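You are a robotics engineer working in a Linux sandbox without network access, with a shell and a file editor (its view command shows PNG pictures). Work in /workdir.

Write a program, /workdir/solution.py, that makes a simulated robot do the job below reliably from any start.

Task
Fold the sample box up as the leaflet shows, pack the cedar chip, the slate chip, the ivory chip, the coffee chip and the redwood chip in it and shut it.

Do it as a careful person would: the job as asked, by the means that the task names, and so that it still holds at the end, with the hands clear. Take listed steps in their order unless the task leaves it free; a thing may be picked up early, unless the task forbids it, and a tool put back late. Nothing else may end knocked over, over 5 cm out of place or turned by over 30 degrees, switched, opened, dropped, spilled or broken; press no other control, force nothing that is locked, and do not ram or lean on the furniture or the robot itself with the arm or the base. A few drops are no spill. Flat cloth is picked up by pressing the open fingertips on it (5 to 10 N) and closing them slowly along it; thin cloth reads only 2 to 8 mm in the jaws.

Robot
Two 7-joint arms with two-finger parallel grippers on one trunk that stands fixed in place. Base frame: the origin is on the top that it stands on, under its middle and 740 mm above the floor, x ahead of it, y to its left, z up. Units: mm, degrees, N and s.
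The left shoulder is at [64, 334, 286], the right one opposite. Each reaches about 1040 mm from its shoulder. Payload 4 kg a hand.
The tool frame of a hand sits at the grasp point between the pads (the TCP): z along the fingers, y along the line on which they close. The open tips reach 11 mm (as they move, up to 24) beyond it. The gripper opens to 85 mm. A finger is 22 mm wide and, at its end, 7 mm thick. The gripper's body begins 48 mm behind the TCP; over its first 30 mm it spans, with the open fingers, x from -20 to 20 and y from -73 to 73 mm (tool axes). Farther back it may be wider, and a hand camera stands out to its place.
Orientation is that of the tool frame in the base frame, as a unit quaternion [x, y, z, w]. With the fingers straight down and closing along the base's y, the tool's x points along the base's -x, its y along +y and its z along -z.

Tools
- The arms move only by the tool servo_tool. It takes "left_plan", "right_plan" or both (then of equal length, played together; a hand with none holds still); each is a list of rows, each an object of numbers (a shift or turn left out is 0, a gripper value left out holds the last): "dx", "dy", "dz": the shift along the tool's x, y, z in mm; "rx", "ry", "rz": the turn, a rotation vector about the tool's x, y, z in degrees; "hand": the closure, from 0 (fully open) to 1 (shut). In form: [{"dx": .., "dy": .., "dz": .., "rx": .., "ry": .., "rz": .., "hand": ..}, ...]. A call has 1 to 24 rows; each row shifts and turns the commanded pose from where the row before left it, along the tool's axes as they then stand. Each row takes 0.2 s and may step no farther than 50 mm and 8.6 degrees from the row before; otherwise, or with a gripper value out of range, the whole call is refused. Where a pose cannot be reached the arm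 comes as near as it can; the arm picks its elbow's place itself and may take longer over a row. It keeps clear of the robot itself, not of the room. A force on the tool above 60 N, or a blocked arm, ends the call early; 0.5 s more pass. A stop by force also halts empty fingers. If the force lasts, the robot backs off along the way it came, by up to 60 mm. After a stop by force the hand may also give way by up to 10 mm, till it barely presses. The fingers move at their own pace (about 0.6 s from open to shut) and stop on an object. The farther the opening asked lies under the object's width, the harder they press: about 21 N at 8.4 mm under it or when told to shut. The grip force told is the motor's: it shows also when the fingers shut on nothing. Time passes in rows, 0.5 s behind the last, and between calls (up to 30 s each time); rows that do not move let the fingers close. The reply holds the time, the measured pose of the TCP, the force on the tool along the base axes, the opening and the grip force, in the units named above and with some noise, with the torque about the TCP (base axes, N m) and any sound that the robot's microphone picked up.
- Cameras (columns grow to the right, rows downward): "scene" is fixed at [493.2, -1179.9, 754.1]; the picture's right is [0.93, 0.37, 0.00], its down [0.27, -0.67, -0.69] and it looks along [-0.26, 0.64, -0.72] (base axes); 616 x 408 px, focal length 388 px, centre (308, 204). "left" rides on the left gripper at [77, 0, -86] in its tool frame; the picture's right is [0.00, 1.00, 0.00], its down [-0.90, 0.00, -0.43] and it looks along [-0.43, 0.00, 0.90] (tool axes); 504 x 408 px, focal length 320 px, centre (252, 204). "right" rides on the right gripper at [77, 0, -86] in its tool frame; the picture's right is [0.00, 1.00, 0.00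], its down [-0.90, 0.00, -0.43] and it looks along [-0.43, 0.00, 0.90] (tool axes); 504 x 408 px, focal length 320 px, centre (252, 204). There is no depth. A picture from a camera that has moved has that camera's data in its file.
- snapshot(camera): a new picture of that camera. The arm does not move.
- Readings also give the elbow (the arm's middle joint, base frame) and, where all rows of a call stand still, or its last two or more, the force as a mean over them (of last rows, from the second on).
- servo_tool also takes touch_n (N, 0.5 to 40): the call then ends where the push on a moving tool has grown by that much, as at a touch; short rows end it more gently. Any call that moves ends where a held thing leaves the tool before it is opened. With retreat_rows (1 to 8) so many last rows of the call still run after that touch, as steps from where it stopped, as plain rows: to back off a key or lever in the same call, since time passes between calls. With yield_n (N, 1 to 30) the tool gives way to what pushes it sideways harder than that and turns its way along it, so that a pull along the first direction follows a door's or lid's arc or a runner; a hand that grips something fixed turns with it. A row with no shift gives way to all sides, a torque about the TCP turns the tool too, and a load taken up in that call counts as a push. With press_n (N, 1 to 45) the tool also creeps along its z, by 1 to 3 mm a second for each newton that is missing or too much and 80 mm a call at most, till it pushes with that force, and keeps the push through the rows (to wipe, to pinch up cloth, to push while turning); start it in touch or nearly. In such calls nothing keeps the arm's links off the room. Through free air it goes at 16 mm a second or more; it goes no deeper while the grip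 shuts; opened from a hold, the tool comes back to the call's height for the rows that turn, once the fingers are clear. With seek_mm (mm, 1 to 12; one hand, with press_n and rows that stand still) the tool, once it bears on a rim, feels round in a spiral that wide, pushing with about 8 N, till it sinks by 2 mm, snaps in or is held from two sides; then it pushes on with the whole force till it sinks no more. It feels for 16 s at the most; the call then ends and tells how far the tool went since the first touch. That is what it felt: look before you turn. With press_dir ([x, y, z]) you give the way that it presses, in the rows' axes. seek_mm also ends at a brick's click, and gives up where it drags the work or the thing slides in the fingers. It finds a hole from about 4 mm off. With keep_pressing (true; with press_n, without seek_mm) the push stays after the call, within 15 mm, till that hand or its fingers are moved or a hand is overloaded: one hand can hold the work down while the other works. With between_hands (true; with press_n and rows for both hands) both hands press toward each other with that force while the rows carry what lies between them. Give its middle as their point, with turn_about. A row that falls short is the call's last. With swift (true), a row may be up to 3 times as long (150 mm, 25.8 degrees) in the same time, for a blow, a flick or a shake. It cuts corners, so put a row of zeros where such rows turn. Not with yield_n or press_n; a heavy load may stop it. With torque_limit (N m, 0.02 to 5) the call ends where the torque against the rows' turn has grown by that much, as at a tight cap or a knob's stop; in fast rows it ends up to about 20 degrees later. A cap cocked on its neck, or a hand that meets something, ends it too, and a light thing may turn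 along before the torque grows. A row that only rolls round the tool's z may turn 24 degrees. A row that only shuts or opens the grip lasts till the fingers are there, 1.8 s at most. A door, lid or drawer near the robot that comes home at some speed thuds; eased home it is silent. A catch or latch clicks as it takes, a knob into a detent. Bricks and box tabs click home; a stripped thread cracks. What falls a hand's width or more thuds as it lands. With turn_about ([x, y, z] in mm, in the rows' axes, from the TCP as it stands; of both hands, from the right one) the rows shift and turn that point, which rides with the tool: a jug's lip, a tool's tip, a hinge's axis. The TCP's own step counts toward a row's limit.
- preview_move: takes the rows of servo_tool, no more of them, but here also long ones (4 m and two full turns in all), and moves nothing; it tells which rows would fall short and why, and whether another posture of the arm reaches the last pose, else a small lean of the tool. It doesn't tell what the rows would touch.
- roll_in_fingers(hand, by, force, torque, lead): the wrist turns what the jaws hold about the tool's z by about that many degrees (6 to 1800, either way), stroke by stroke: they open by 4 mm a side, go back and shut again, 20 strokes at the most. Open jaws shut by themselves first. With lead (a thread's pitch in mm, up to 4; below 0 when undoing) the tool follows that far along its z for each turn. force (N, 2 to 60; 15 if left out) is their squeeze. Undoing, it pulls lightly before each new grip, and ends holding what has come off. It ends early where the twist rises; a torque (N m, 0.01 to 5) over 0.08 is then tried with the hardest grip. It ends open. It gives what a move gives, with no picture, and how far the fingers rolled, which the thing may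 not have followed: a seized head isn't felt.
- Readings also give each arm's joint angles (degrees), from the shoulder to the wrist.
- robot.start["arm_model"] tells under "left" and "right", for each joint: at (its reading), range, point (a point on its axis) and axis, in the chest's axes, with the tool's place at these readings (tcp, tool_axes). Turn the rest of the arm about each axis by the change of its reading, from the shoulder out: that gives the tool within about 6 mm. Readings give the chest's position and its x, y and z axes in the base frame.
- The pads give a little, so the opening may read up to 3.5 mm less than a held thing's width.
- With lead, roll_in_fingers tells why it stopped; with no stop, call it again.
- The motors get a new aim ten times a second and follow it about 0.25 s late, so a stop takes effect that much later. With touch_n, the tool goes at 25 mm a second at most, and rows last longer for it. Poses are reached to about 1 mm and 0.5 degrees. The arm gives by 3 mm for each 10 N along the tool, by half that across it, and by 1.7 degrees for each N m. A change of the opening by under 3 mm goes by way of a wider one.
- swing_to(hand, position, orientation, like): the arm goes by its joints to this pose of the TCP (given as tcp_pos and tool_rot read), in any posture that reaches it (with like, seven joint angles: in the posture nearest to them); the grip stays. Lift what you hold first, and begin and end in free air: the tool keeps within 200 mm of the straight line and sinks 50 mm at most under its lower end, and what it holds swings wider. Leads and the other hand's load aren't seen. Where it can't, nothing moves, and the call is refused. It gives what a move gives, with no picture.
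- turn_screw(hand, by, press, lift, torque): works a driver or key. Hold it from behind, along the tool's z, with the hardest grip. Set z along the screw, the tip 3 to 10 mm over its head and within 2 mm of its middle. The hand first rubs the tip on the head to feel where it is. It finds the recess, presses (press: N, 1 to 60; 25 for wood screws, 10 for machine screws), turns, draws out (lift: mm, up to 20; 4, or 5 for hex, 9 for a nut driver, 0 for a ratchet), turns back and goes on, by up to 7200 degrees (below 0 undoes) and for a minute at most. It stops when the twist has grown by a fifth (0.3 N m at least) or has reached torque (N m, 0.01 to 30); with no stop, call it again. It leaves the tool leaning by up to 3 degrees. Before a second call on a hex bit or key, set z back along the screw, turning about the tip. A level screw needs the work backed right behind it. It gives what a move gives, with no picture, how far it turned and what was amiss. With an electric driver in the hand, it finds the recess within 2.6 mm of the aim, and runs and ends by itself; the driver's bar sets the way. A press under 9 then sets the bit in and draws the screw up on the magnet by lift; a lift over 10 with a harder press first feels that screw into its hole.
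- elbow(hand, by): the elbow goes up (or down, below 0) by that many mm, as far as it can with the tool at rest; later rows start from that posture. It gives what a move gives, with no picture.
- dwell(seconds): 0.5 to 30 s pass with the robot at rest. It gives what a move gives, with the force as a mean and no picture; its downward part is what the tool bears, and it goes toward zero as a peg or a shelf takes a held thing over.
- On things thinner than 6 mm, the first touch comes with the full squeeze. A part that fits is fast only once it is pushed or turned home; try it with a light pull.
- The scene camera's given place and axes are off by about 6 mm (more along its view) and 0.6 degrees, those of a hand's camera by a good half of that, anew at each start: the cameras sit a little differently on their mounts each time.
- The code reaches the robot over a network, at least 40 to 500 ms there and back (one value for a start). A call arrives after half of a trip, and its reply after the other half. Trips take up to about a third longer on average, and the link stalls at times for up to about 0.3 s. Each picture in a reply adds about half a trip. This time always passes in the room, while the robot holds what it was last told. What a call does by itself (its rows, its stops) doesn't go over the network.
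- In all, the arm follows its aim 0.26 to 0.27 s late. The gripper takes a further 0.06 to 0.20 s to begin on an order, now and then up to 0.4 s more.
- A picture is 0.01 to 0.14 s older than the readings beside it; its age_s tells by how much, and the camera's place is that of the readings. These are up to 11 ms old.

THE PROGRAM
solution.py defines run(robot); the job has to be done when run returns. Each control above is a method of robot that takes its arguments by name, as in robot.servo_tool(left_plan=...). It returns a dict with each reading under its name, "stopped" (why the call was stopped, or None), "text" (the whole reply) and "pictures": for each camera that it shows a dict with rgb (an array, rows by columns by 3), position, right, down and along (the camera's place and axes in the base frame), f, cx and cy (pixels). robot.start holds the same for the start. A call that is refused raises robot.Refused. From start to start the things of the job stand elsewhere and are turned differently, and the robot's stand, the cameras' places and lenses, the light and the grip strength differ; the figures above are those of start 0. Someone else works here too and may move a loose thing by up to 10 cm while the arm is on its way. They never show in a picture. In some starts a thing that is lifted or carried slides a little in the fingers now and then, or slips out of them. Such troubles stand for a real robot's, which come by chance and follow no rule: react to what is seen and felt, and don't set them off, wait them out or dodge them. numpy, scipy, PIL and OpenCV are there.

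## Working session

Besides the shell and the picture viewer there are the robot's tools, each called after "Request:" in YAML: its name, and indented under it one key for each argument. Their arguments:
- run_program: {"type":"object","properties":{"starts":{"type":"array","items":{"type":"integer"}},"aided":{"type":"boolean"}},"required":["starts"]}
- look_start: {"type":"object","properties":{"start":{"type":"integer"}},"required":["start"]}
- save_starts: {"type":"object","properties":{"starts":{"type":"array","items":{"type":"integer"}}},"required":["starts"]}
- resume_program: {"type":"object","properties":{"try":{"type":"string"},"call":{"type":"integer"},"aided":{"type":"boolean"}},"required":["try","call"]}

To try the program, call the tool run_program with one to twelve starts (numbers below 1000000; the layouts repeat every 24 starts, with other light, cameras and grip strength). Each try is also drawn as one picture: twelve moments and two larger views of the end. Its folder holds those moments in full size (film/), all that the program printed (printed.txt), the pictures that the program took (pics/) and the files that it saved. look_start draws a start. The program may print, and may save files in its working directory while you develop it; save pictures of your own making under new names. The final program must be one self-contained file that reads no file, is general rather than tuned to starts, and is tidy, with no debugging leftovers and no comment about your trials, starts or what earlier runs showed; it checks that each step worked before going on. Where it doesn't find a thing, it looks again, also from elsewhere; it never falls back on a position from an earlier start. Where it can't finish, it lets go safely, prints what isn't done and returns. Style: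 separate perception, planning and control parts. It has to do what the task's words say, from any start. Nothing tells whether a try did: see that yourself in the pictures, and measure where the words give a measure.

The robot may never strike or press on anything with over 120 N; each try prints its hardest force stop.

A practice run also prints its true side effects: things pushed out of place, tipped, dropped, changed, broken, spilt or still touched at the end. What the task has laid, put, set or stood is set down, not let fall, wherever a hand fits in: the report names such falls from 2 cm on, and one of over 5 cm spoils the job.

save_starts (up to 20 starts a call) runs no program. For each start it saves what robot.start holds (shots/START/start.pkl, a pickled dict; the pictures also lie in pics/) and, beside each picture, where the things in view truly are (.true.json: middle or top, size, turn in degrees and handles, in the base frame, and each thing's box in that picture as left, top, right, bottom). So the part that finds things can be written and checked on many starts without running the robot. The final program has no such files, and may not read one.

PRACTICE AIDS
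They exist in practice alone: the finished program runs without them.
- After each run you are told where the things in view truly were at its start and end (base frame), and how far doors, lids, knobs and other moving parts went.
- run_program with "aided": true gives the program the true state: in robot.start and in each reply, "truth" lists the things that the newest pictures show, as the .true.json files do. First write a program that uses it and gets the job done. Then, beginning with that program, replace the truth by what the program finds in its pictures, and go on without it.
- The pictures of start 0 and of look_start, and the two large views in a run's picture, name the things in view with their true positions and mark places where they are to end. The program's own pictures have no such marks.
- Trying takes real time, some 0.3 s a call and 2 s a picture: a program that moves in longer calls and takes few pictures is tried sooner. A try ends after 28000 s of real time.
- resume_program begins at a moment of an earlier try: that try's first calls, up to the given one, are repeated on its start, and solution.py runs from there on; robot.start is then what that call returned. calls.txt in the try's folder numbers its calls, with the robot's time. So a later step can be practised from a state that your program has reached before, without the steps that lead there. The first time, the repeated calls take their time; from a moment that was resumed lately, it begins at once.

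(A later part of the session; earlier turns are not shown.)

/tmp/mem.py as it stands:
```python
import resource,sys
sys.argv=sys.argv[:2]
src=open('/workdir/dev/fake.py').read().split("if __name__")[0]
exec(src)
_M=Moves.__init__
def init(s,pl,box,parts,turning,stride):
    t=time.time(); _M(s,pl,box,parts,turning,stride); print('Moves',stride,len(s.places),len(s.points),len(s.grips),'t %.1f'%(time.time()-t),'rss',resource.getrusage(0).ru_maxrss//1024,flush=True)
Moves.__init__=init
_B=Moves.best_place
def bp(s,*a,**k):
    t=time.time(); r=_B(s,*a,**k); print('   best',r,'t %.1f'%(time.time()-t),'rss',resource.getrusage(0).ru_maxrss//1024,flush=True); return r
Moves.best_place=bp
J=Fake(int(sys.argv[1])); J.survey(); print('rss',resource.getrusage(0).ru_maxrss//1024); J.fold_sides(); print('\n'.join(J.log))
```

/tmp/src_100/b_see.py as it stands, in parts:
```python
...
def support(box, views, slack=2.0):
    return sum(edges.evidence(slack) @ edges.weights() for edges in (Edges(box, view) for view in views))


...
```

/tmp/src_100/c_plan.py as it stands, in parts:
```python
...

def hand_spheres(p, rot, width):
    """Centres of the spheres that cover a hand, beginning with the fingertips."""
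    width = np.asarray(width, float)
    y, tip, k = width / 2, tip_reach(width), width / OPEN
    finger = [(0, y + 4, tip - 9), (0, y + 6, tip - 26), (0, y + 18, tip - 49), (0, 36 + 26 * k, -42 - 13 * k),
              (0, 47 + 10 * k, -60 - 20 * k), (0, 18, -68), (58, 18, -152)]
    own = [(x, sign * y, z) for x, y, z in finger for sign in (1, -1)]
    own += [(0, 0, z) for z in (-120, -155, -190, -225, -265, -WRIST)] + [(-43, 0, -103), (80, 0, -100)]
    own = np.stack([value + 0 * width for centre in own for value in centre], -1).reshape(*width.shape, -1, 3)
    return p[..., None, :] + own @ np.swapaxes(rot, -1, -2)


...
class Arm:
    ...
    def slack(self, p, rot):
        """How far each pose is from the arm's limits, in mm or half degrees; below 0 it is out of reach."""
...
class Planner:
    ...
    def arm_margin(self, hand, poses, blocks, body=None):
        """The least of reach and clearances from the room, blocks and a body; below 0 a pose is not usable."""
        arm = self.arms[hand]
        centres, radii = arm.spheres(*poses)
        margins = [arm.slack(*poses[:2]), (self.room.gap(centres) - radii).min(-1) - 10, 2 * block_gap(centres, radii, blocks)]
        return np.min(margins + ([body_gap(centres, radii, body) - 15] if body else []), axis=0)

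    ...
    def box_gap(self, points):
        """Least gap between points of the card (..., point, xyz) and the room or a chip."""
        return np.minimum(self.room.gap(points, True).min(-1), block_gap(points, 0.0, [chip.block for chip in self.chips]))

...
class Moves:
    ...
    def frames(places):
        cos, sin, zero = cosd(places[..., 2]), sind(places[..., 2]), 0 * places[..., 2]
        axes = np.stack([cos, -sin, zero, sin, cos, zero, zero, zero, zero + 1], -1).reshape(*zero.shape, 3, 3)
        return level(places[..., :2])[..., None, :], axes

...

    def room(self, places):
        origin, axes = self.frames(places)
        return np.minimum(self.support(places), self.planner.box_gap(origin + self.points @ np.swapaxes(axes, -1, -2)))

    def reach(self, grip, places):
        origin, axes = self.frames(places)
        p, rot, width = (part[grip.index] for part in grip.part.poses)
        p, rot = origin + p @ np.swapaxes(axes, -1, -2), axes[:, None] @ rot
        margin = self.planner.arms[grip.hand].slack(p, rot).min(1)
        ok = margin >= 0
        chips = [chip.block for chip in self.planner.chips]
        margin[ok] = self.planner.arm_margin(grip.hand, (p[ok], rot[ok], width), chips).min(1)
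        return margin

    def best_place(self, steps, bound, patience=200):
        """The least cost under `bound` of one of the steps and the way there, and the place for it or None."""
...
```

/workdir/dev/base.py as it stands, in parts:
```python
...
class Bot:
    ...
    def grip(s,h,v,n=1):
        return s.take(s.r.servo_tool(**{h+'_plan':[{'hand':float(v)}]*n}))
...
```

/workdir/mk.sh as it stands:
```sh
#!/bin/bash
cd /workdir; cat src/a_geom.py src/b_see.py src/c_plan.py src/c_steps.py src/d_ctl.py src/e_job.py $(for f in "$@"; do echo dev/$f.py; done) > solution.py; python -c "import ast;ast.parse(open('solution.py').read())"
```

```bash
cd /workdir; python - <<'E'
p='src/c_plan.py'; s=open(p).read()
s=s.replace('''    def room(self, places):
        origin, axes = self.frames(places)
        return np.minimum(self.support(places), self.planner.box_gap(origin + self.points @ np.swapaxes(axes, -1, -2)))

    def reach(self, grip, places):
        origin, axes = self.frames(places)
        p, rot, width = (part[grip.index] for part in grip.part.poses)
        p, rot = origin + p @ np.swapaxes(axes, -1, -2), axes[:, None] @ rot
        margin = self.planner.arms[grip.hand].slack(p, rot).min(1)
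        ok = margin >= 0
        chips = [chip.block for chip in self.planner.chips]
        margin[ok] = self.planner.arm_margin(grip.hand, (p[ok], rot[ok], width), chips).min(1)
        return margin
''','''    def room(self, places):
        gaps = [self.planner.box_gap(origin + self.points @ np.swapaxes(axes, -1, -2))
                for origin, axes in map(self.frames, batches(places, 500))]
        return np.minimum(self.support(places), np.concatenate(gaps))

    def reach(self, grip, places):
        origin, axes = self.frames(places)
        p, rot, width = (part[grip.index] for part in grip.part.poses)
        p, rot = origin + p @ np.swapaxes(axes, -1, -2), axes[:, None] @ rot
        margin = self.planner.arms[grip.hand].slack(p, rot).min(1)
        chips = [chip.block for chip in self.planner.chips]
        for some in batches(np.flatnonzero(margin >= 0), 2000):
            margin[some] = self.planner.arm_margin(grip.hand, (p[some], rot[some], width), chips).min(1)
        return margin
''')
s=s.replace('''def hand_spheres(p, rot, width):''','''def batches(array, size):
    return np.array_split(array, len(array) // size + 1)


def hand_spheres(p, rot, width):''')
open(p,'w').write(s)
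E
timeout 400 python /tmp/mem.py 4; cat src/b_see.py
```

```text
rss 232
Moves 20.0 99 267 48 t 0.1 rss 232
   best (np.float64(58.29739211684493), None) t 0.5 rss 232
Moves 10.0 274 267 48 t 0.1 rss 232
   best (np.float64(58.29739211684493), None) t 1.4 rss 232
Moves 20.0 148 267 48 t 0.1 rss 232
   best (np.float64(38.29739211684493), None) t 0.4 rss 232
Moves 40.0 598 267 60 t 0.9 rss 232
   best (np.float64(87.21932064286031), np.int64(464)) t 0.8 rss 232
Moves 20.0 2473 267 60 t 1.8 rss 232
   best (np.float64(77.97013246093418), np.int64(2103)) t 2.9 rss 232
Moves 10.0 7911 267 60 t 3.5 rss 232
   best (np.float64(75.45754877663009), np.int64(6372)) t 6.3 rss 232
Moves 40.0 1056 267 60 t 0.5 rss 232
   best (np.float64(55.45754877663009), None) t 0.7 rss 232
Moves 20.0 4042 267 60 t 1.2 rss 232
   best (np.float64(55.45754877663009), None) t 3.2 rss 232
Moves 10.0 10127 267 60 t 2.6 rss 232
   best (np.float64(55.45754877663009), None) t 10.0 rss 232
Moves 40.0 629 267 60 t 0.8 rss 232
   best (np.float64(45.77373368273228), None) t 0.6 rss 232
right side 63 [('l', [0, 10, -1]), ('r', [-40, 0, 300, 50, 1])] t=4
   lr>[131 627  15]
left side 51 [('l', [-40, 15, -1]), ('r', [0, -40, 100, 58, -1])] t=40


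# ======================================================================================
# Perception
# ======================================================================================

BRIGHT, WARM, GREEN = range(3)
CARD_TINT = np.array([-0.25, 1.0, 0.0])
CHANNEL_GAIN = np.array([1.0, 1.6, 1.6])


def sampled(image, uv):
    """The image, interpolated at pixel positions of any shape."""
    flat = (uv.reshape(-1, 2) - 0.5).astype(np.float32)
    padded = np.resize(flat, (-(-max(len(flat), 1) // 256), 256, 2))
    values = cv2.remap(image, padded, None, cv2.INTER_LINEAR, borderMode=cv2.BORDER_REPLICATE)
    return values.reshape(padded.shape[0] * 256, -1)[:len(flat)].reshape(uv.shape[:-1] + image.shape[2:])


class View:
    """One picture as brightness, warmth and greenness, with its camera and the robot as it then stood."""

    def __init__(self, camera, picture, robot_body, mounts):
        red, green, blue = np.log(cv2.GaussianBlur(picture["rgb"].astype(np.float32), (0, 0), 0.7) + 6).transpose(2, 0, 1)
        self.colours = np.dstack([green, red - blue, 2 * green - red - blue])
        self.camera, self.mounts, self.body = camera, mounts, robot_body
        self.focal, self.centre = picture["f"], np.array([picture["cx"], picture["cy"]])
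        self.given = np.array(picture["position"]), unit([picture[k] for k in ("right", "down", "along")]).T
        self.free = self._free_of_robot()

    def place(self, mount=None):
        """Position and axes of the camera, corrected by how it sits on its mount."""
        mount = self.mounts[self.camera] if mount is None else mount
        position, axes = self.given
        return position + axes @ mount[:3], axes @ Rotation.from_rotvec(mount[3:], degrees=True).as_matrix()

    def project(self, points, mount=None):
        position, axes = self.place(mount)
        seen = (points - position) @ axes
        depth = np.maximum(seen[..., 2], 1.0)
        return self.centre + self.focal * seen[..., :2] / depth[..., None], depth

    def rays(self, uv):
        """Directions through the pixels, scaled to a depth of one."""
        return level((uv - self.centre) / self.focal, 1.0) @ self.place()[1].T

    def _free_of_robot(self):
        """For every fourth pixel, the depth up to which the robot hides nothing."""
        height, width = self.colours.shape[:2]
        rays = self.rays(np.dstack(np.meshgrid(np.arange(2, width, 4.0), np.arange(2, height, 4.0))))
        centres, radii = self.body[0] - self.place()[0], self.body[1]
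        apart = np.linalg.norm(centres, axis=1) > radii + 5
        along = unit(rays) @ centres[apart].T
        hit = (along > 0) & (dot(centres, centres)[apart] - along ** 2 < (radii[apart] + 3) ** 2)
        return np.where(hit, along, np.inf).min(-1) / np.linalg.norm(rays, axis=-1)

    def shows(self, points, border=4, robot=True):
        """Which points lie in the picture and are not behind the robot."""
        uv, depth = self.project(points)
        height, width = self.colours.shape[:2]
        inside = (depth > 30) & (uv > border).all(-1) & (uv < [width - border, height - border]).all(-1)
        cell = np.clip(uv // 4, 0, np.array(self.free.shape[::-1]) - 1).astype(int)
        return inside & (depth < self.free[cell[..., 1], cell[..., 0]] + 15) if robot else inside

    def colour(self, points):
        return sampled(self.colours, self.project(points)[0])


def search(views, fields, inner, outer, spots, clear, yaws=range(0, 360, 6), count=1):
    """The places and yaws at which a shape stands out best, with the share of its outline that shows.

    `inner` and `outer` are pairs of points astride the outline; a view's field falls by `clear` across it.
    """
    def best_of(spots, yaw):
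        placed = level(spots)[:, None, None] + np.array([inner, outer]) @ turn(UP, yaw).T
        steps, seen = 0.0, 0.0
        for view, field in zip(views, fields):
            fall = -np.diff(sampled(field, view.project(placed)[0]), axis=1)[:, 0]
            both = view.shows(placed).all(1) & ~np.isnan(fall)
            steps, seen = steps + np.where(both, np.clip(fall / clear, -1, 1), 0), seen + both
        scores = (steps / np.maximum(seen, 1)).mean(1)
        return scores.max(), *spots[scores.argmax()], yaw

    spots = spots[np.any([view.shows(level(spots), 0, robot=False) for view in views], 0)]
    rough, found = [best_of(spots, yaw) for yaw in yaws], []
    while rough and len(found) < count:
        _, x, y, yaw = max(rough)
        near = lattice((x - 28, y - 28), (x + 28, y + 28), 4).reshape(-1, 2)
        found.append(max(best_of(near, yaw + change) for change in range(-7, 8)))
        rough = [guess for guess in rough if abs(wrap(guess[3] - yaw)) > 20]
    return sorted(found, reverse=True)


# ---- the blank -----------------------------------------------------------------------

RIMS = {panel: rim(NET[panel][3], 8.0) for panel in NET}


def cardness(view):
    return cv2.GaussianBlur(view.colours[..., WARM] - 1.2 * np.maximum(view.colours[..., GREEN] - 0.15, 0), (0, 0), 1.5)


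def fit_blank(box, views):
    """The flat blank near a guess, and the share of its outline that shows; the cameras' mounts are fitted along."""
    views[0].mounts.update(dict.fromkeys(MOUNT_PLAY, np.zeros(6)))
    box = fit_box(box, views, cameras=tuple(MOUNT_PLAY), reaches=(30, 20, 12, 8, 5, 3, 2, 1.5))
    return box, agreement(box, views, 3.0)


def find_blank(views):
    """The flat blank, as the outline that is warmer inside than outside, and the share of it that shows."""
    points, normals = (np.concatenate(part) for part in zip(*(rim(NET[panel][3], 36.0) for panel in NET)))
    free = ~on_blank(points + normals * 14)
    inner, outer = (level(points[free] + normals[free] * offset, CARD) for offset in (-16, 16))
    guesses = search(views, [cardness(view) for view in views], inner, outer, disc((0, 0), 950, 28), 0.15, count=4)
    _, *place, yaw = max(guesses, key=lambda guess: fit_blank(Box(guess[1:3], guess[3]), views)[1] * min(guess[0], 0.6))
    return fit_blank(Box(place, yaw), views)


def first_hits(box, position, rays):
    """Depth and panel number of the first panel that each ray meets; no panel gives -1."""
    depths = []
    for panel in NET:
        rot, shift = box.placement(panel)
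        start, way = (position - shift) @ rot, rays @ rot
        depth = (CARD / 2 - start[2]) / np.where(abs(way[:, 2]) < 1e-6, 1e-6, way[:, 2])
        depths.append(np.where((depth > 0) & covers(panel, start[:2] + depth[:, None] * way[:, :2], 0.5), depth, np.inf))
    depths = np.array(depths)
    return depths.min(0), np.where(np.isfinite(depths.min(0)), depths.argmin(0), -1)


class Edges:
    """The card's edges that a view should show, and the colour steps found across them."""

    def __init__(self, box, view, also_hidden=False):
        position = view.place()[0]
        flat, panels, normals, uvs, depths, faces = [], [], [], [], [], []
        for number, (panel, (points, outward)) in enumerate(RIMS.items()):
            (low, depth), (high, _) = (view.project(box.point(level(points, z), panel)) for z in (0, CARD))
            along = view.project(box.point(level(points + outward[:, ::-1] * [1, -1]), panel))[0] - low
            normal = unit(along[:, ::-1] * [1, -1])
            normal *= np.sign(dot(normal, view.project(box.point(level(points + outward), panel))[0] - low))[:, None]
            upper = dot(high - low, normal) > 0
            flat.append(level(points) + np.outer(upper, UP * CARD))
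            uvs.append(np.where(upper[:, None], high, low))
            panels.append(np.full(len(points), number)), normals.append(normal), depths.append(depth)
            faces.append(box.placement(panel)[0][:, 2])
        flat, panels, normals, uvs, depths = map(np.concatenate, (flat, panels, normals, uvs, depths))
        self.flat, self.panels, self.view = flat, panels, view
        keep = depths > 30 if also_hidden else view.shows(self.points(box), 7)
        keep &= unit(self.points(box) - position)[:, 2] < -0.25 + (box.angles["back wall"] > 10)
        outer, faces = np.ones(len(flat), bool), np.array(faces)
        for pixels in (2.0, 4.5):
            depth, behind = first_hits(box, position, view.rays(uvs + normals * pixels))
            alike = abs(dot(faces[behind], faces[panels])) > 0.9
            keep &= (behind < 0) | ((depth > depths - 8) & ~(alike & (depth < depths + 20)))
            outer &= behind < 0
        self.flat, self.panels, self.outer = flat[keep], panels[keep], outer[keep]
        self.uv, self.normals, self.pixel = uvs[keep], normals[keep], depths[keep] / view.focal

    def points(self, box):
        rots, shifts = (np.array(part) for part in zip(*map(box.placement, NET)))
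        return np.einsum("nij,nj->ni", rots[self.panels], self.flat) + shifts[self.panels]

    def steps(self, offsets):
        """How clearly (1 is a clear edge) the picture steps at these pixel offsets from each edge."""
        at = self.uv[:, None] + offsets[..., None] * self.normals[:, None]
        step = sampled(self.view.colours, at - self.normals[:, None]) - sampled(self.view.colours, at + self.normals[:, None])
        return np.where(self.outer[:, None], step @ CARD_TINT / 0.16, np.linalg.norm(step, axis=-1) / 0.25)

    def evidence(self, slack=2.0):
        """For each edge point, from -0.5 where the picture shows no edge to 0.5 where it does."""
        offsets = np.outer(0.6 + slack / self.pixel, np.linspace(-1, 1, 5))
        return np.clip(self.steps(offsets).max(1, initial=0), 0, 1) - 0.5

    def weights(self):
        """How much each edge point counts; points that fall together in the picture count once."""
        return np.where(self.outer, 1.0, 1.4) / (cdist(self.uv, self.uv) < np.maximum(5.5 / self.pixel, 3.5)[:, None]).sum(1)

    def matches(self, reach):
        """Pixel offset of the likeliest step within `reach` mm of each edge, and its weight."""
        span = 1.5 + reach / self.pixel
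        grid = np.linspace(-1, 1, 21)
        steps = self.steps(np.outer(span, grid))
        peak = np.clip((np.tanh(steps / 1.5) * (1 - 0.35 * grid ** 2)).argmax(1), 1, 19)
        before, top, after = (steps[np.arange(len(peak)), peak + k] for k in (-1, 0, 1))
        fine = np.clip(0.5 * (after - before) / np.maximum(2 * top - before - after, 1e-3), -1, 1)
        weight = np.clip(top, 0, 1) ** 2 * (top > 0.3) * np.where(self.outer, 1.0, 0.15)
        return span * (grid[peak] + 0.1 * fine), weight


def fit_box(box, views, doubts=None, cameras=(), reaches=(12, 8, 5, 3, 2, 1.5), ignored=()):
    """The place and the angles near those of the box that fit the pictures best.

    `doubts` tells for some creases by how much their angles may be off; `ignored` panels do not count.
    The mounts of the named cameras are fitted along, in place.
    """
    mounts, creases = views[0].mounts, list(doubts or ())
    spread = np.r_[30, 30, 10, [doubts[name] for name in creases], [v for camera in cameras for v in MOUNT_PLAY[camera]]]
    prior = np.r_[box.origin[:2], box.yaw, [box.angles[name] for name in creases], np.zeros(6 * len(cameras))]
    state = np.concatenate([prior[:3 + len(creases)], *(mounts[camera] for camera in cameras)])

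    def box_of(state):
        return Box(state[:2], state[2], box.angles | dict(zip(creases, state[3:])), box.rests_on)

    for reach in reaches:
        now = box_of(state)
        nudged = [box_of(state + 0.01 * row) for row in np.eye(len(state))[:3 + len(creases)]]
        normal, pull = np.diag(spread ** -2.0), (prior - state) / spread ** 2
        for view in views:
            edges = Edges(now, view)
            offset, weight = edges.matches(reach)
            slopes = np.zeros((len(offset), len(state)))
            for k, moved in enumerate(nudged):
                slopes[:, k] = dot(view.project(edges.points(moved))[0] - edges.uv, edges.normals) / 0.01
            for k in range(6 * (view.camera in cameras)):
                uv = view.project(edges.points(now), mounts[view.camera] + 0.01 * np.eye(6)[k])[0]
                slopes[:, 3 + len(creases) + 6 * cameras.index(view.camera) + k] = dot(uv - edges.uv, edges.normals) / 0.01
            weight = weight * ~np.isin(list(NET), ignored)[edges.panels]
            weight = weight / (1 + (offset / (0.7 + 0.5 * reach / edges.pixel)) ** 2) / (1 + edges.pixel ** -2)
            normal, pull = normal + slopes.T @ (slopes * weight[:, None]), pull + slopes.T @ (offset * weight)
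        state = state + np.linalg.solve(normal, pull)
        for camera, mount in zip(cameras, state[3 + len(creases):].reshape(-1, 6)):
            mounts[camera] = mount
    return box_of(state)


MOUNT_PLAY = {"scene": [6, 6, 10, 0.6, 0.6, 0.6], "left": [3, 3, 5, 0.35, 0.35, 0.35], "right": [3, 3, 5, 0.35, 0.35, 0.35]}


def agreement(box, views, slack=2.0, least=25):
    """The share of the box's expected outline that the pictures show; 0 if fewer than `least` points are in view."""
    found = np.concatenate([edges.evidence(slack)[edges.outer] for edges in (Edges(box, view) for view in views)])
    return found.mean() + 0.5 if len(found) >= least else 0.0


def support(box, views, slack=2.0):
    return sum(edges.evidence(slack) @ edges.weights() for edges in (Edges(box, view) for view in views))


def shifted_box(box, views, ignored):
    """The box shifted by some 4 to 14 mm, to where most of its edges fall on steps in the pictures."""
    shifts = lattice((-10, -10), (10, 10), 2).reshape(-1, 2)
    shifts, scores = shifts[np.linalg.norm(shifts, axis=1) > 3], 0.0
    for view in views:
        edges = Edges(box, view)
        uv = view.project(edges.points(box)[:, None] + level(shifts))[0]
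        steps = edges.steps(dot(uv - edges.uv[:, None], edges.normals[:, None]))
        scores = scores + (edges.weights() * ~np.isin(list(NET), ignored)[edges.panels]) @ np.clip(steps, 0, 1)
< truncated lines 274-286 >
...return [{panel: angle} for angle in np.arange(-45 if "ear" in panel else 0, 112, np.degrees(4.5 / reach))]


def loose_creases(box):
    """The creases that have been folded and can still spring; the rolled front wall locks those round it."""
    locked = [*limb("front wall"), *SIDES, "left front ear", "right front ear"] if box.angles["inner wall"] > 85 else []
    return [panel for panel in NET if box.angles[panel] != 0 and panel not in locked]


def measure_box(box, views, creases):
    """The box fitted near where it was, with the named creases tried through their whole range."""
    doubts = {"back wall": 1.5} | dict.fromkeys(loose_creases(box), 2.5) | dict.fromkeys(creases, 10.0)
    unknown = [member for panel in creases for member in family(panel)]
    expected, place, wide = box.angles, box.origin, fit_box(box, views, doubts, ignored=unknown)
    fits = [wide] + [fit_box(near, views, doubts, reaches=(2.5, 2, 1.5), ignored=unknown)
                     for near in (box, shifted_box(wide, views, unknown))]
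    box = max(fits, key=lambda fit: support(fit, views, 0.3) - 0.5 * min(np.linalg.norm(fit.origin - place), 8))
    for panel in creases:
        trials = [box] + [box.folded(angles) for angles in crease_trials(panel)]
        box = max(trials, key=lambda trial: support(trial, views, 2.5) - min(abs(trial.angles[panel] - expected[panel]) / 20, 1.5))
    return fit_box(box, views, doubts, reaches=(6, 4, 3, 2, 1.5)) if creases else box


def search_box(box, views):
    """Fits of the box, folded as it is, at the places round its last one where its outline stands out."""
    spots, fits = lattice(box.origin[:2] - 160, box.origin[:2] + 160, 20).reshape(-1, 2), []
    for view in views:
        edges = Edges(box, view, also_hidden=True)
        outline = np.flatnonzero(edges.outer)[::3]
        across = edges.normals[outline] @ view.place()[1][:, :2].T
        inner, outer = (box.local(edges.points(box)[outline] + reach * across) for reach in (-12, 12))
        if len(outline) and view.shows(level(spots), 0, robot=False).any():
            guesses = search([view], [cardness(view)], inner, outer, spots, 0.15, box.yaw + np.arange(-60, 61, 6), 2)
            fits += [measure_box(box.moved(*guess[1:]), views, ()) for guess in guesses]
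    return fits


def track_box(box, views, creases):
    """The box as the pictures show it, and the share of its outline that bears this out."""
    best = measure_box(box, views, creases)
    if agreement(best, views) < 0.86:
        far = max([best] + search_box(box, views), key=lambda fit: support(fit, views) + 3 * (fit is best))
        if far is not best:
            best = measure_box(far.folded(box.angles), views, creases)
    flat = [panel for panel in NET if box.angles[panel] == 0 and (panel not in creases or abs(best.angles[panel]) < 5)]
    return best.folded(dict.fromkeys(flat, 0.0)), agreement(best, views)


# ---- the room ------------------------------------------------------------------------

LEAFLET_SIZE, LEAFLET_LEAN, LEAFLET_DEPTH = (420.0, 305.0), 30.0, 193.0
CLUTTER_HEIGHT = 160.0


def table_colour(views, box):
    """The colour of the table next to the flat blank, in views of one camera."""
    flat = lattice((-220, -250), (220, 400), 10).reshape(-1, 2)
    ring = box.point(level(flat[on_blank(flat, 60) & ~on_blank(flat, 25)]))
    colours = np.concatenate([view.colour(ring)[view.shows(ring)] for view in views])
    if not len(colours):
        raise Trouble("the table round the blank does not show")
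    colours = colours[::len(colours) // 400 + 1]
    alike = np.linalg.norm((colours[:, None] - colours) * [0.25, 1, 1], axis=-1) < 0.05
    return np.median(colours[alike[alike.sum(1).argmax()]], 0)


def like_table(colours, table):
    off = colours - table
    return (off[..., BRIGHT] > -0.7) & (abs(off[..., WARM] - 0.02) < 0.1) & (abs(off[..., GREEN]) < 0.08)


class Leaflet:
    """The leaning sheet; its frame has the origin amid its bottom edge and Y to its back."""

    def __init__(self, place, yaw):
        self.origin, self.axes = level(np.asarray(place, float)), turn(UP, yaw)

    @staticmethod
    def sheet(flat):
        return flat[:, :1] * [1, 0, 0] + flat[:, 1:] * [0, sind(LEAFLET_LEAN), cosd(LEAFLET_LEAN)]

    def corners(self):
        width, height = LEAFLET_SIZE
        wedge = [(0, 0), (height * sind(LEAFLET_LEAN), height * cosd(LEAFLET_LEAN)), (LEAFLET_DEPTH, 0)]
        return np.array([(x, y, z) for x in (-width / 2, width / 2) for y, z in wedge]) @ self.axes.T + self.origin

    def hides(self, view, points):
        if view.project(self.corners())[1].min() < 30:
            return np.zeros(points.shape[:-1], bool)
        hull = ConvexHull(view.project(self.corners())[0]).equations
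        return (view.project(points)[0] @ hull[:, :2].T + hull[:, 2] < 9).all(-1)


def printed_paper(view, table):
    """For each pixel, from 0 to 1, how much it looks like printed paper, whiter than the table; NaN on the robot."""
    off = cv2.GaussianBlur(view.colours, (0, 0), 1.0) - table
    pale = -(off[..., WARM] + off[..., GREEN])
    white = np.clip((pale - 0.03) / 0.06, 0, 1) * np.clip((0.34 - pale) / 0.08, 0, 1) * (off[..., BRIGHT] > -0.5)
    bright = view.colours[..., BRIGHT] - table[BRIGHT]
    unmarked = cv2.morphologyEx(bright, cv2.MORPH_CLOSE, np.ones((9, 9)))
    marks = cv2.GaussianBlur(np.clip((unmarked - bright) / 0.25, 0, 1) * (unmarked > -0.4), (0, 0), 8)
    paper = cv2.morphologyEx(white, cv2.MORPH_CLOSE, np.ones((7, 7))) * np.clip(marks / 0.14, 0, 1)
    robot = cv2.resize(np.isfinite(view.free).astype(np.uint8), paper.shape[::-1], interpolation=cv2.INTER_NEAREST)
    return np.where(robot, np.nan, cv2.GaussianBlur(paper, (0, 0), 1.5))


def find_leaflet(views, colour, table, near):
    """The leaflet that stands on the table near a point, and the share of its outline that shows."""
    width, height = LEAFLET_SIZE
    points, normals = rim([(-width / 2, 0), (width / 2, 0), (width / 2, height), (-width / 2, height)], 36.0)
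    inner, outer = (Leaflet.sheet(points + normals * offset) for offset in (-18, 18))
    spots, fields = disc(near, 750, 28), [printed_paper(view, colour) for view in views]
    score, x, y, yaw = search(views, fields, inner, outer, spots[table.depth(spots) > -100], 0.7, count=3)[0]
    return Leaflet((x, y), yaw), score


class Table:
    """The table's top: for four directions at right angles, how far out it reaches."""

    def __init__(self, yaw, reaches):
        self.yaw, self.reaches = yaw, np.array(reaches, float)
        self.normals = np.array([heading(yaw + 90 * k)[:2] for k in range(4)])

    def depth(self, points):
        """How far inside the table's outline the points lie."""
        return (self.reaches - points[..., :2] @ self.normals.T).min(-1)


def find_table(views, tables, box, feet, leaflet=None):
    """The nearest straight lines at which the table's colour ends, round the things that stand on it."""
    cell, half = 6.0, 150
    standing = np.array([*feet, *box.point([[0, 0, 0], [0, 130, 0]]), *(leaflet.corners() if leaflet else ())]) - box.origin
    insets = np.where(np.arange(len(standing)) < 4, 45, -20)
    ground = level(lattice(box.origin[:2] - half * cell, box.origin[:2] + half * cell, cell))
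    hidden = on_blank(box.local(ground)[..., :2], 25)
    plans = []
    for view, table in zip(views, tables):
        colours = cv2.GaussianBlur(view.colour(ground), (0, 0), 0.8)
        seen = view.shows(ground) & ~hidden & ~(leaflet.hides(view, ground) if leaflet else hidden)
        plans.append(np.dstack([colours, np.where(seen, 1 + like_table(colours, table), 0)]).astype(np.float32))

    def lines(yaw):
        """For each distance from the blank in that direction, the length of edge less that of plain table."""
        steps, inside = 0.0, 0.0
        for plan in plans:
            turned = cv2.warpAffine(plan, cv2.getRotationMatrix2D((half, half), -yaw, 1), plan.shape[:2],
                                    flags=cv2.INTER_NEAREST)
            inner, outer = turned[half - 2:-4], turned[half + 2:]
            counts = (inner[..., 3] == 2) & (outer[..., 3] > 0)
            step = np.linalg.norm(inner[..., :3] - outer[..., :3], axis=-1)
            steps, inside = steps + np.clip(step / 0.12, 0, 1) * counts, inside + counts
        return cell * ((steps - 0.55 * inside) / np.maximum(inside, 1)).sum(1), (inside > 0).sum(1)

    def edge(yaw):
        score, plain = lines(yaw)
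        least = (standing @ heading(yaw) + insets).max()
        score[:int(least / cell)] = 0
        if score.max() < 45:
            return 0.0, max(cell * max(np.flatnonzero(plain > 10), default=0), least)
        first = np.flatnonzero(score >= max(0.4 * score.max(), 45))[0]
        band = np.maximum(score[first:first + 5] - 0.4 * score[first:first + 5].max(), 0)
        return score[first:first + 5].max(), cell * (first + band @ np.arange(len(band)) / band.sum())

    yaw = max(np.arange(0, 90, 1.0), key=lambda yaw: sum(edge(yaw + 90 * k)[0] for k in range(4)))
    return Table(yaw, [edge(yaw + 90 * k)[1] + box.origin @ heading(yaw + 90 * k) for k in range(4)])


def find_clutter(views, tables, table, known):
    """Points over the table that no view shows empty, other than those over the `known` blocks."""
    ground = level(lattice((-700, -1300), (1100, 1300), 10))
    bare = table.depth(ground) < 15
    for middle, axes, half in known:
        bare |= (abs((ground - middle) @ axes)[..., :2] < half[:2] + 15).all(-1)

    def seen_through(points):
        return np.any([view.shows(points) & like_table(view.colour(points), colour) for view, colour in zip(views, tables)], 0)

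    layers = [ground[ndimage.binary_opening(~bare & ~seen_through(ground), np.ones((5, 5)))]]
    for _ in range(int(CLUTTER_HEIGHT // 20)):
        above = layers[-1] + UP * 20
        layers.append(above[~seen_through(above)] if len(above) else above)
    return np.concatenate(layers)


# ---- the chips -----------------------------------------------------------------------

def chip_edges(view, centres, yaw, reach):
    """For chips at these centres, the colour step across each side's top and bottom edge (chip, side, top or bottom)."""
    axes = turn(UP, yaw)
    normals = np.array([axes[:, 0], axes[:, 1], -axes[:, 0], -axes[:, 1]])
    halves = np.tile(CHIP[:2], 2) / 2
    spread = np.linspace(-0.8, 0.8, 5)[:, None] * np.roll(halves[:, None] * normals, 1, 0)[:, None]
    edges = (halves[:, None] * normals)[:, None, None] + spread[:, None] + np.outer(FLIPS, UP * CHIP[2] / 2)[:, None]
    inner, outer = (view.colour(centres[:, None, None, None] + edges + sign * reach * normals[:, None, None]) for sign in (-1, 1))
    steps = np.linalg.norm(inner - outer, axis=-1)
    steps[:, :, 1] *= ((view.place()[0] - centres) @ normals.T > halves)[..., None]
    return steps


def chip_shown(view, chip):
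    return view.shows(chip.centre + level(CHIP_OUTLINE) @ chip.axes.T).all()


def fit_chip(views, chip, reach=12.0, twist=12.0):
    """The chip near this guess that fits the pictures best, and how clear its faintest side is (1 is clear)."""
    views = [view for view in views if chip_shown(view, chip)]
    if not views:
        return chip, 0.0
    for span, step, turns in ((reach, 3.0, np.arange(-twist, twist + 1, 6)), (3.0, 0.75, np.arange(-4.5, 5, 1.5))):
        centres = chip.centre + level(lattice((-span, -span), (span, span), step).reshape(-1, 2))
        scores = np.array([sum(np.tanh(chip_edges(view, centres, chip.yaw + change, step + 0.5) / 0.3).mean((1, 3)) @ [1, 0.7]
                               for view in views) for change in turns])
        change, centre = np.unravel_index(scores.argmax(), scores.shape)
        chip = Chip(centres[centre], chip.yaw + turns[change])
    sides = [np.clip(chip_edges(view, chip.centre[None], chip.yaw, 2.5)[0].max(1) / 0.16, 0, 1).mean(1) for view in views]
    return chip, np.mean(sides, 0).min()


def lies_free(views, backgrounds, chip):
    """The share of background beside the chip, on the side with least of it."""
    points, normals = rim(CHIP_OUTLINE, 8.0)
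    beside = chip.centre + np.array([level(points + 11 * normals, z * CHIP[2] / 2) for z in FLIPS]) @ chip.axes.T
    free = [backgrounds[view](beside).any(0) for view in views if chip_shown(view, chip)]
    return min(np.mean(free, 0)[normals @ side > 0.5].mean() for side in ((1, 0), (0, 1), (-1, 0), (0, -1))) if free else 0.0


def find_chips(backgrounds, centres):
    """(Clearness, chip) for the chips near these centres, clearest first.

    For each view, `backgrounds` tells which of the points round a chip look as they should.
    """
    guesses, circle = [], np.array([heading(azimuth) for azimuth in range(0, 360, 20)])
    for view, background in backgrounds.items():
        seen = centres[view.shows(centres[:, None] + 38 * circle[::2]).all(1)]
        ring = seen[:, None] + 56 * circle - UP * CHIP[2] / 2
        patch = view.colour(seen[:, None] + level(lattice((-30, -30), (30, 30), 15).reshape(-1, 2), CHIP[2] / 2))
        seen = seen[(background(ring).mean(1) > 0.55) & (np.linalg.norm(patch.std(1), axis=-1) > 0.05)]
        for yaw in range(0, 180, 12) if len(seen) else ():
            sides = np.clip(chip_edges(view, seen, yaw, 5.0).max(2) / 0.2, 0, 1).mean(2)
            guesses += [(score, *centre, yaw) for score, centre in zip(sides.min(1) + sides.mean(1), seen) if score > 1.2]
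    guesses, found = np.array(sorted(guesses, reverse=True)).reshape(-1, 5), []
    while len(guesses) and len(found) < 12:
        near = [view for view in backgrounds if view.project(guesses[0, 1:4])[1] < 750]
        chip, clearness = fit_chip(near, Chip(guesses[0, 1:4], guesses[0, 4]), 18.0, 18.0)
        if all(np.linalg.norm(chip.centre - known.centre) > 40 for _, known in found):
            found.append((clearness * (0.6 + 0.4 * lies_free(near, backgrounds, chip)), chip))
        guesses = guesses[np.linalg.norm(guesses[:, 1:4] - guesses[0, 1:4], axis=1) > 42]
    return sorted(found, key=lambda entry: -entry[0])


def chips_on_table(views, tables, table, leaflet):
    centres = level(lattice((-700, -1300), (1100, 1300), 7).reshape(-1, 2), CHIP[2] / 2)
    backgrounds = {view: lambda points, view=view, colour=colour: like_table(view.colour(points), colour) & ~leaflet.hides(view, points)
                   for view, colour in zip(views, tables)}
    return find_chips(backgrounds, centres[table.depth(centres) > 0])


def chips_on_card(views, box):
    """(Clearness, chip) for the chips that lie on the base or on panels that are still flat."""
    flat = lattice((-160, -190), (160, 340), 7).reshape(-1, 2)
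    lying = [panel for panel in NET if box.placement(panel)[0][2, 2] > 0.99]
    centres = box.point(level(flat[np.any([covers(panel, flat) for panel in lying], 0)], CARD + CHIP[2] / 2))
    return find_chips(dict.fromkeys(views, lambda points: np.ones(points.shape[:-1], bool)), centres)
```

```bash
cd /workdir; for k in $(seq 1008 1019); do echo "== $k $(wc -l < runs/100_start$k/calls.txt) $(tail -1 runs/100_start$k/calls.txt)"; cat runs/100_start$k/printed.txt; done; ls runs/100_start1013/film; ls runs/100_start1013/pics | tail -40 | tr '\n' ' '
```

```text
== 1008 720 720 1662.2 s snapshot
Trying a chip again: the chip is not to be seen where it was
== 1009 797 797 1844.0 s snapshot
Looking from elsewhere: the right hand cannot get out of the way
Looking from elsewhere: the right hand cannot get out of the way
Trying the inner wall again: the move of the left hand ended early: out of reach
Trying a chip again: the chip is not to be seen where it was
== 1010 695 695 1604.8 s snapshot
Trying the right side again: the finger slipped off the edge
Trying a chip again: the chip is not to be seen where it was
== 1011 645 645 1460.2 s snapshot
Trying the left side again: the finger slipped off the edge
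== 1012 83 83 208.6 s snapshot
Looking from elsewhere: the left hand cannot get out of the way
Looking from elsewhere: the left hand cannot get out of the way
== 1013 684 684 1504.1 s snapshot
Looking from elsewhere: the right hand cannot get out of the way
Trying the lid again: the flap does not go in
Trying the lid again: the flap does not go in
Trying the lid again: the flap does not go in
== 1014 649 649 1492.0 s snapshot
Trying a chip again: the chip is not to be seen where it was
== 1015 682 682 1594.4 s snapshot
Trying a chip again: the chip is not to be seen where it was
Trying a chip again: the chip is not to be seen where it was
== 1016 682 682 1448.3 s snapshot
Trying a chip again: the chip is not to be seen where it was
Trying a chip again: the fingers did not get the chip
== 1017 630 630 1437.4 s snapshot
Trying a chip again: the chip is not to be seen where it was
== 1018 769 769 1712.7 s snapshot
Trying the right side again: the finger slipped off the edge
Trying the right side again: the finger slipped off the edge
Trying a chip again: the chip is not to be seen where it was
== 1019 709 709 1544.3 s snapshot
Trying the left side again: the finger slipped off the edge
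Trying the back wall again: it stands at 15 degrees
Trying a chip again: the chip is not to be seen where it was
00_0s.png
01_175s.png
02_478s.png
03_638s.png
04_821s.png
05_924s.png
06_1127s.png
07_1299s.png
08_1351s.png
09_1410s.png
10_1461s.png
11_1504s.png
650_left.json 650_left.png 651_right.json 651_right.png 658_right.json 658_right.png 659_scene.json 659_scene.png 665_scene.json 665_scene.png 666_left.json 666_left.png 676_left.json 676_left.png 677_scene.json 677_scene.png 680_scene.json 680_scene.png 681_left.json 681_left.png 689_left.json 689_left.png 690_scene.json 690_scene.png 692_scene.json 692_scene.png 693_left.json 693_left.png 702_left.json 702_left.png 703_scene.json 703_scene.png 705_scene.json 705_scene.png 706_left.json 706_left.png 715_left.json 715_left.png 716_scene.json 716_scene.png 
```

View /workdir/runs/100_start1013/film.png

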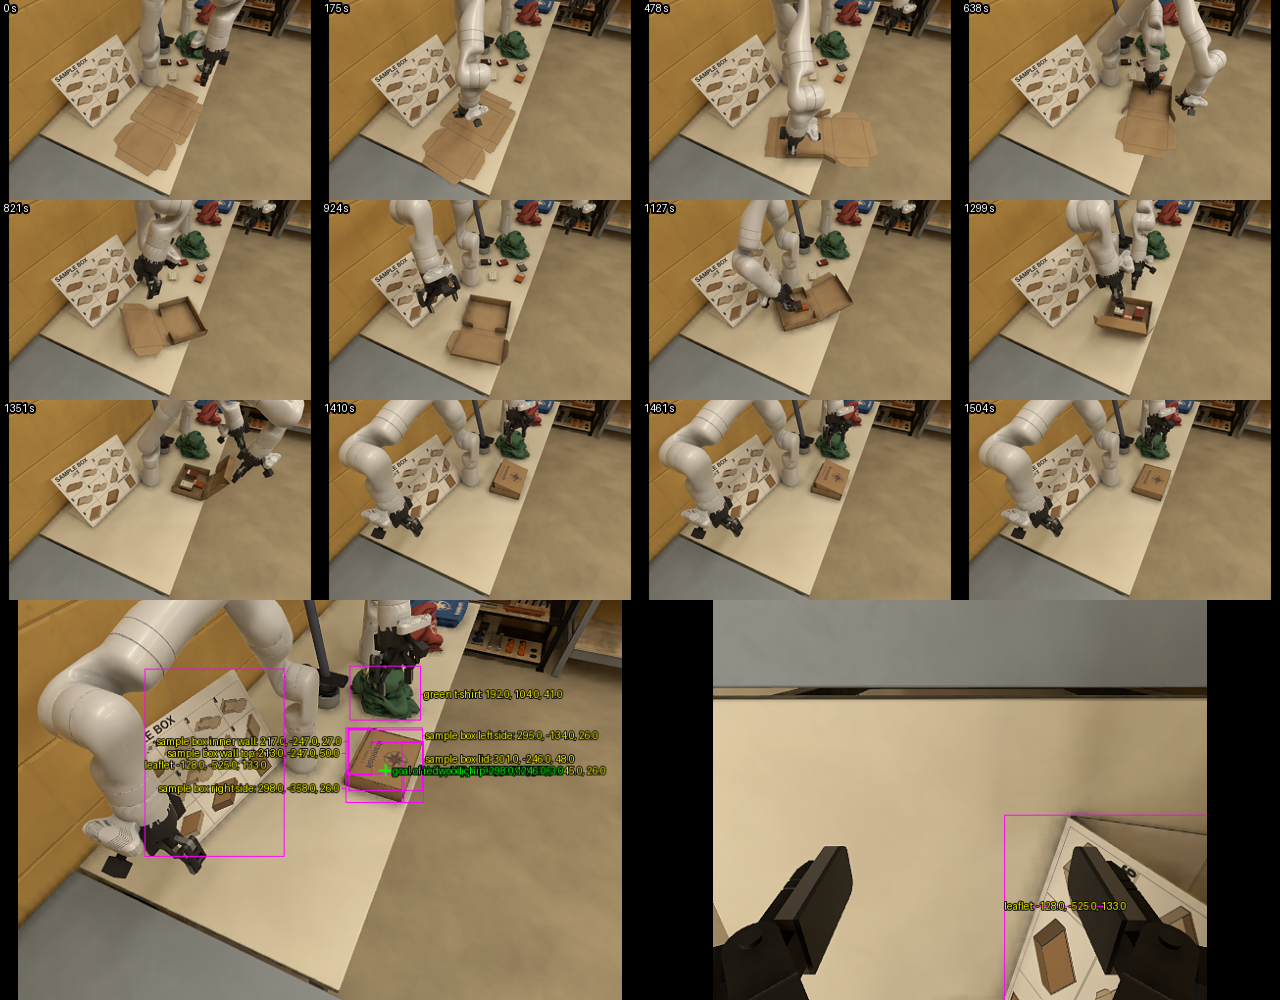

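```bash
cd /workdir; python - <<'E'
import cv2,numpy as np
d='runs/100_start1013/pics/'
n=['658_right','666_left','676_left','681_left','689_left','693_left','702_left','706_left','715_left']
ims=[cv2.putText(cv2.imread(d+x+'.png'),x,(5,20),0,.7,(0,255,255),2) for x in n]
cv2.imwrite('pics/a.png',np.vstack([np.hstack(ims[i:i+3]) for i in (0,3,6)]))
E
sed -n 615,684p runs/100_start1013/calls.txt | tr '\n' ';'
```

```text
615 1350.2 s snapshot;616 1350.2 s snapshot;617 1350.5 s snapshot;618 1350.6 s snapshot;619 1350.7 s snapshot;620 1351.8 s servo_tool;621 1357.3 s servo_tool;622 1361.1 s servo_tool;623 1363.9 s servo_tool;624 1368.0 s servo_tool;625 1369.9 s swing_to;626 1369.9 s snapshot;627 1370.0 s snapshot;628 1378.5 s servo_tool;629 1380.8 s swing_to;630 1384.0 s servo_tool;631 1385.4 s swing_to;632 1389.2 s servo_tool;633 1389.2 s snapshot;634 1389.3 s snapshot;635 1395.0 s servo_tool;636 1396.5 s servo_tool;637 1397.6 s servo_tool;638 1399.8 s servo_tool;639 1401.0 s servo_tool;640 1402.3 s servo_tool;641 1404.9 s servo_tool;642 1408.2 s servo_tool;643 1409.8 s swing_to;644 1409.8 s snapshot;645 1409.9 s snapshot;646 1417.1 s servo_tool;647 1418.3 s swing_to;648 1418.4 s snapshot;649 1418.5 s snapshot;650 1424.2 s servo_tool;651 1425.3 s servo_tool;652 1427.5 s servo_tool;653 1428.7 s servo_tool;654 1430.0 s servo_tool;655 1432.6 s servo_tool;656 1435.7 s servo_tool;657 1435.7 s snapshot;658 1435.8 s snapshot;659 1442.8 s servo_tool;660 1442.9 s snapshot;661 1443.0 s snapshot;662 1448.6 s servo_tool;663 1449.4 s servo_tool;664 1450.7 s servo_tool;665 1452.6 s servo_tool;666 1453.8 s servo_tool;667 1455.1 s servo_tool;668 1457.7 s servo_tool;669 1461.0 s servo_tool;670 1461.0 s snapshot;671 1461.1 s snapshot;672 1468.6 s servo_tool;673 1468.6 s snapshot;674 1468.7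 s snapshot;675 1475.2 s servo_tool;676 1476.0 s servo_tool;677 1478.8 s servo_tool;678 1480.0 s servo_tool;679 1482.1 s servo_tool;680 1497.7 s dwell;681 1500.9 s servo_tool;682 1503.9 s servo_tool;683 1504.0 s snapshot;684 1504.1 s snapshot;
```

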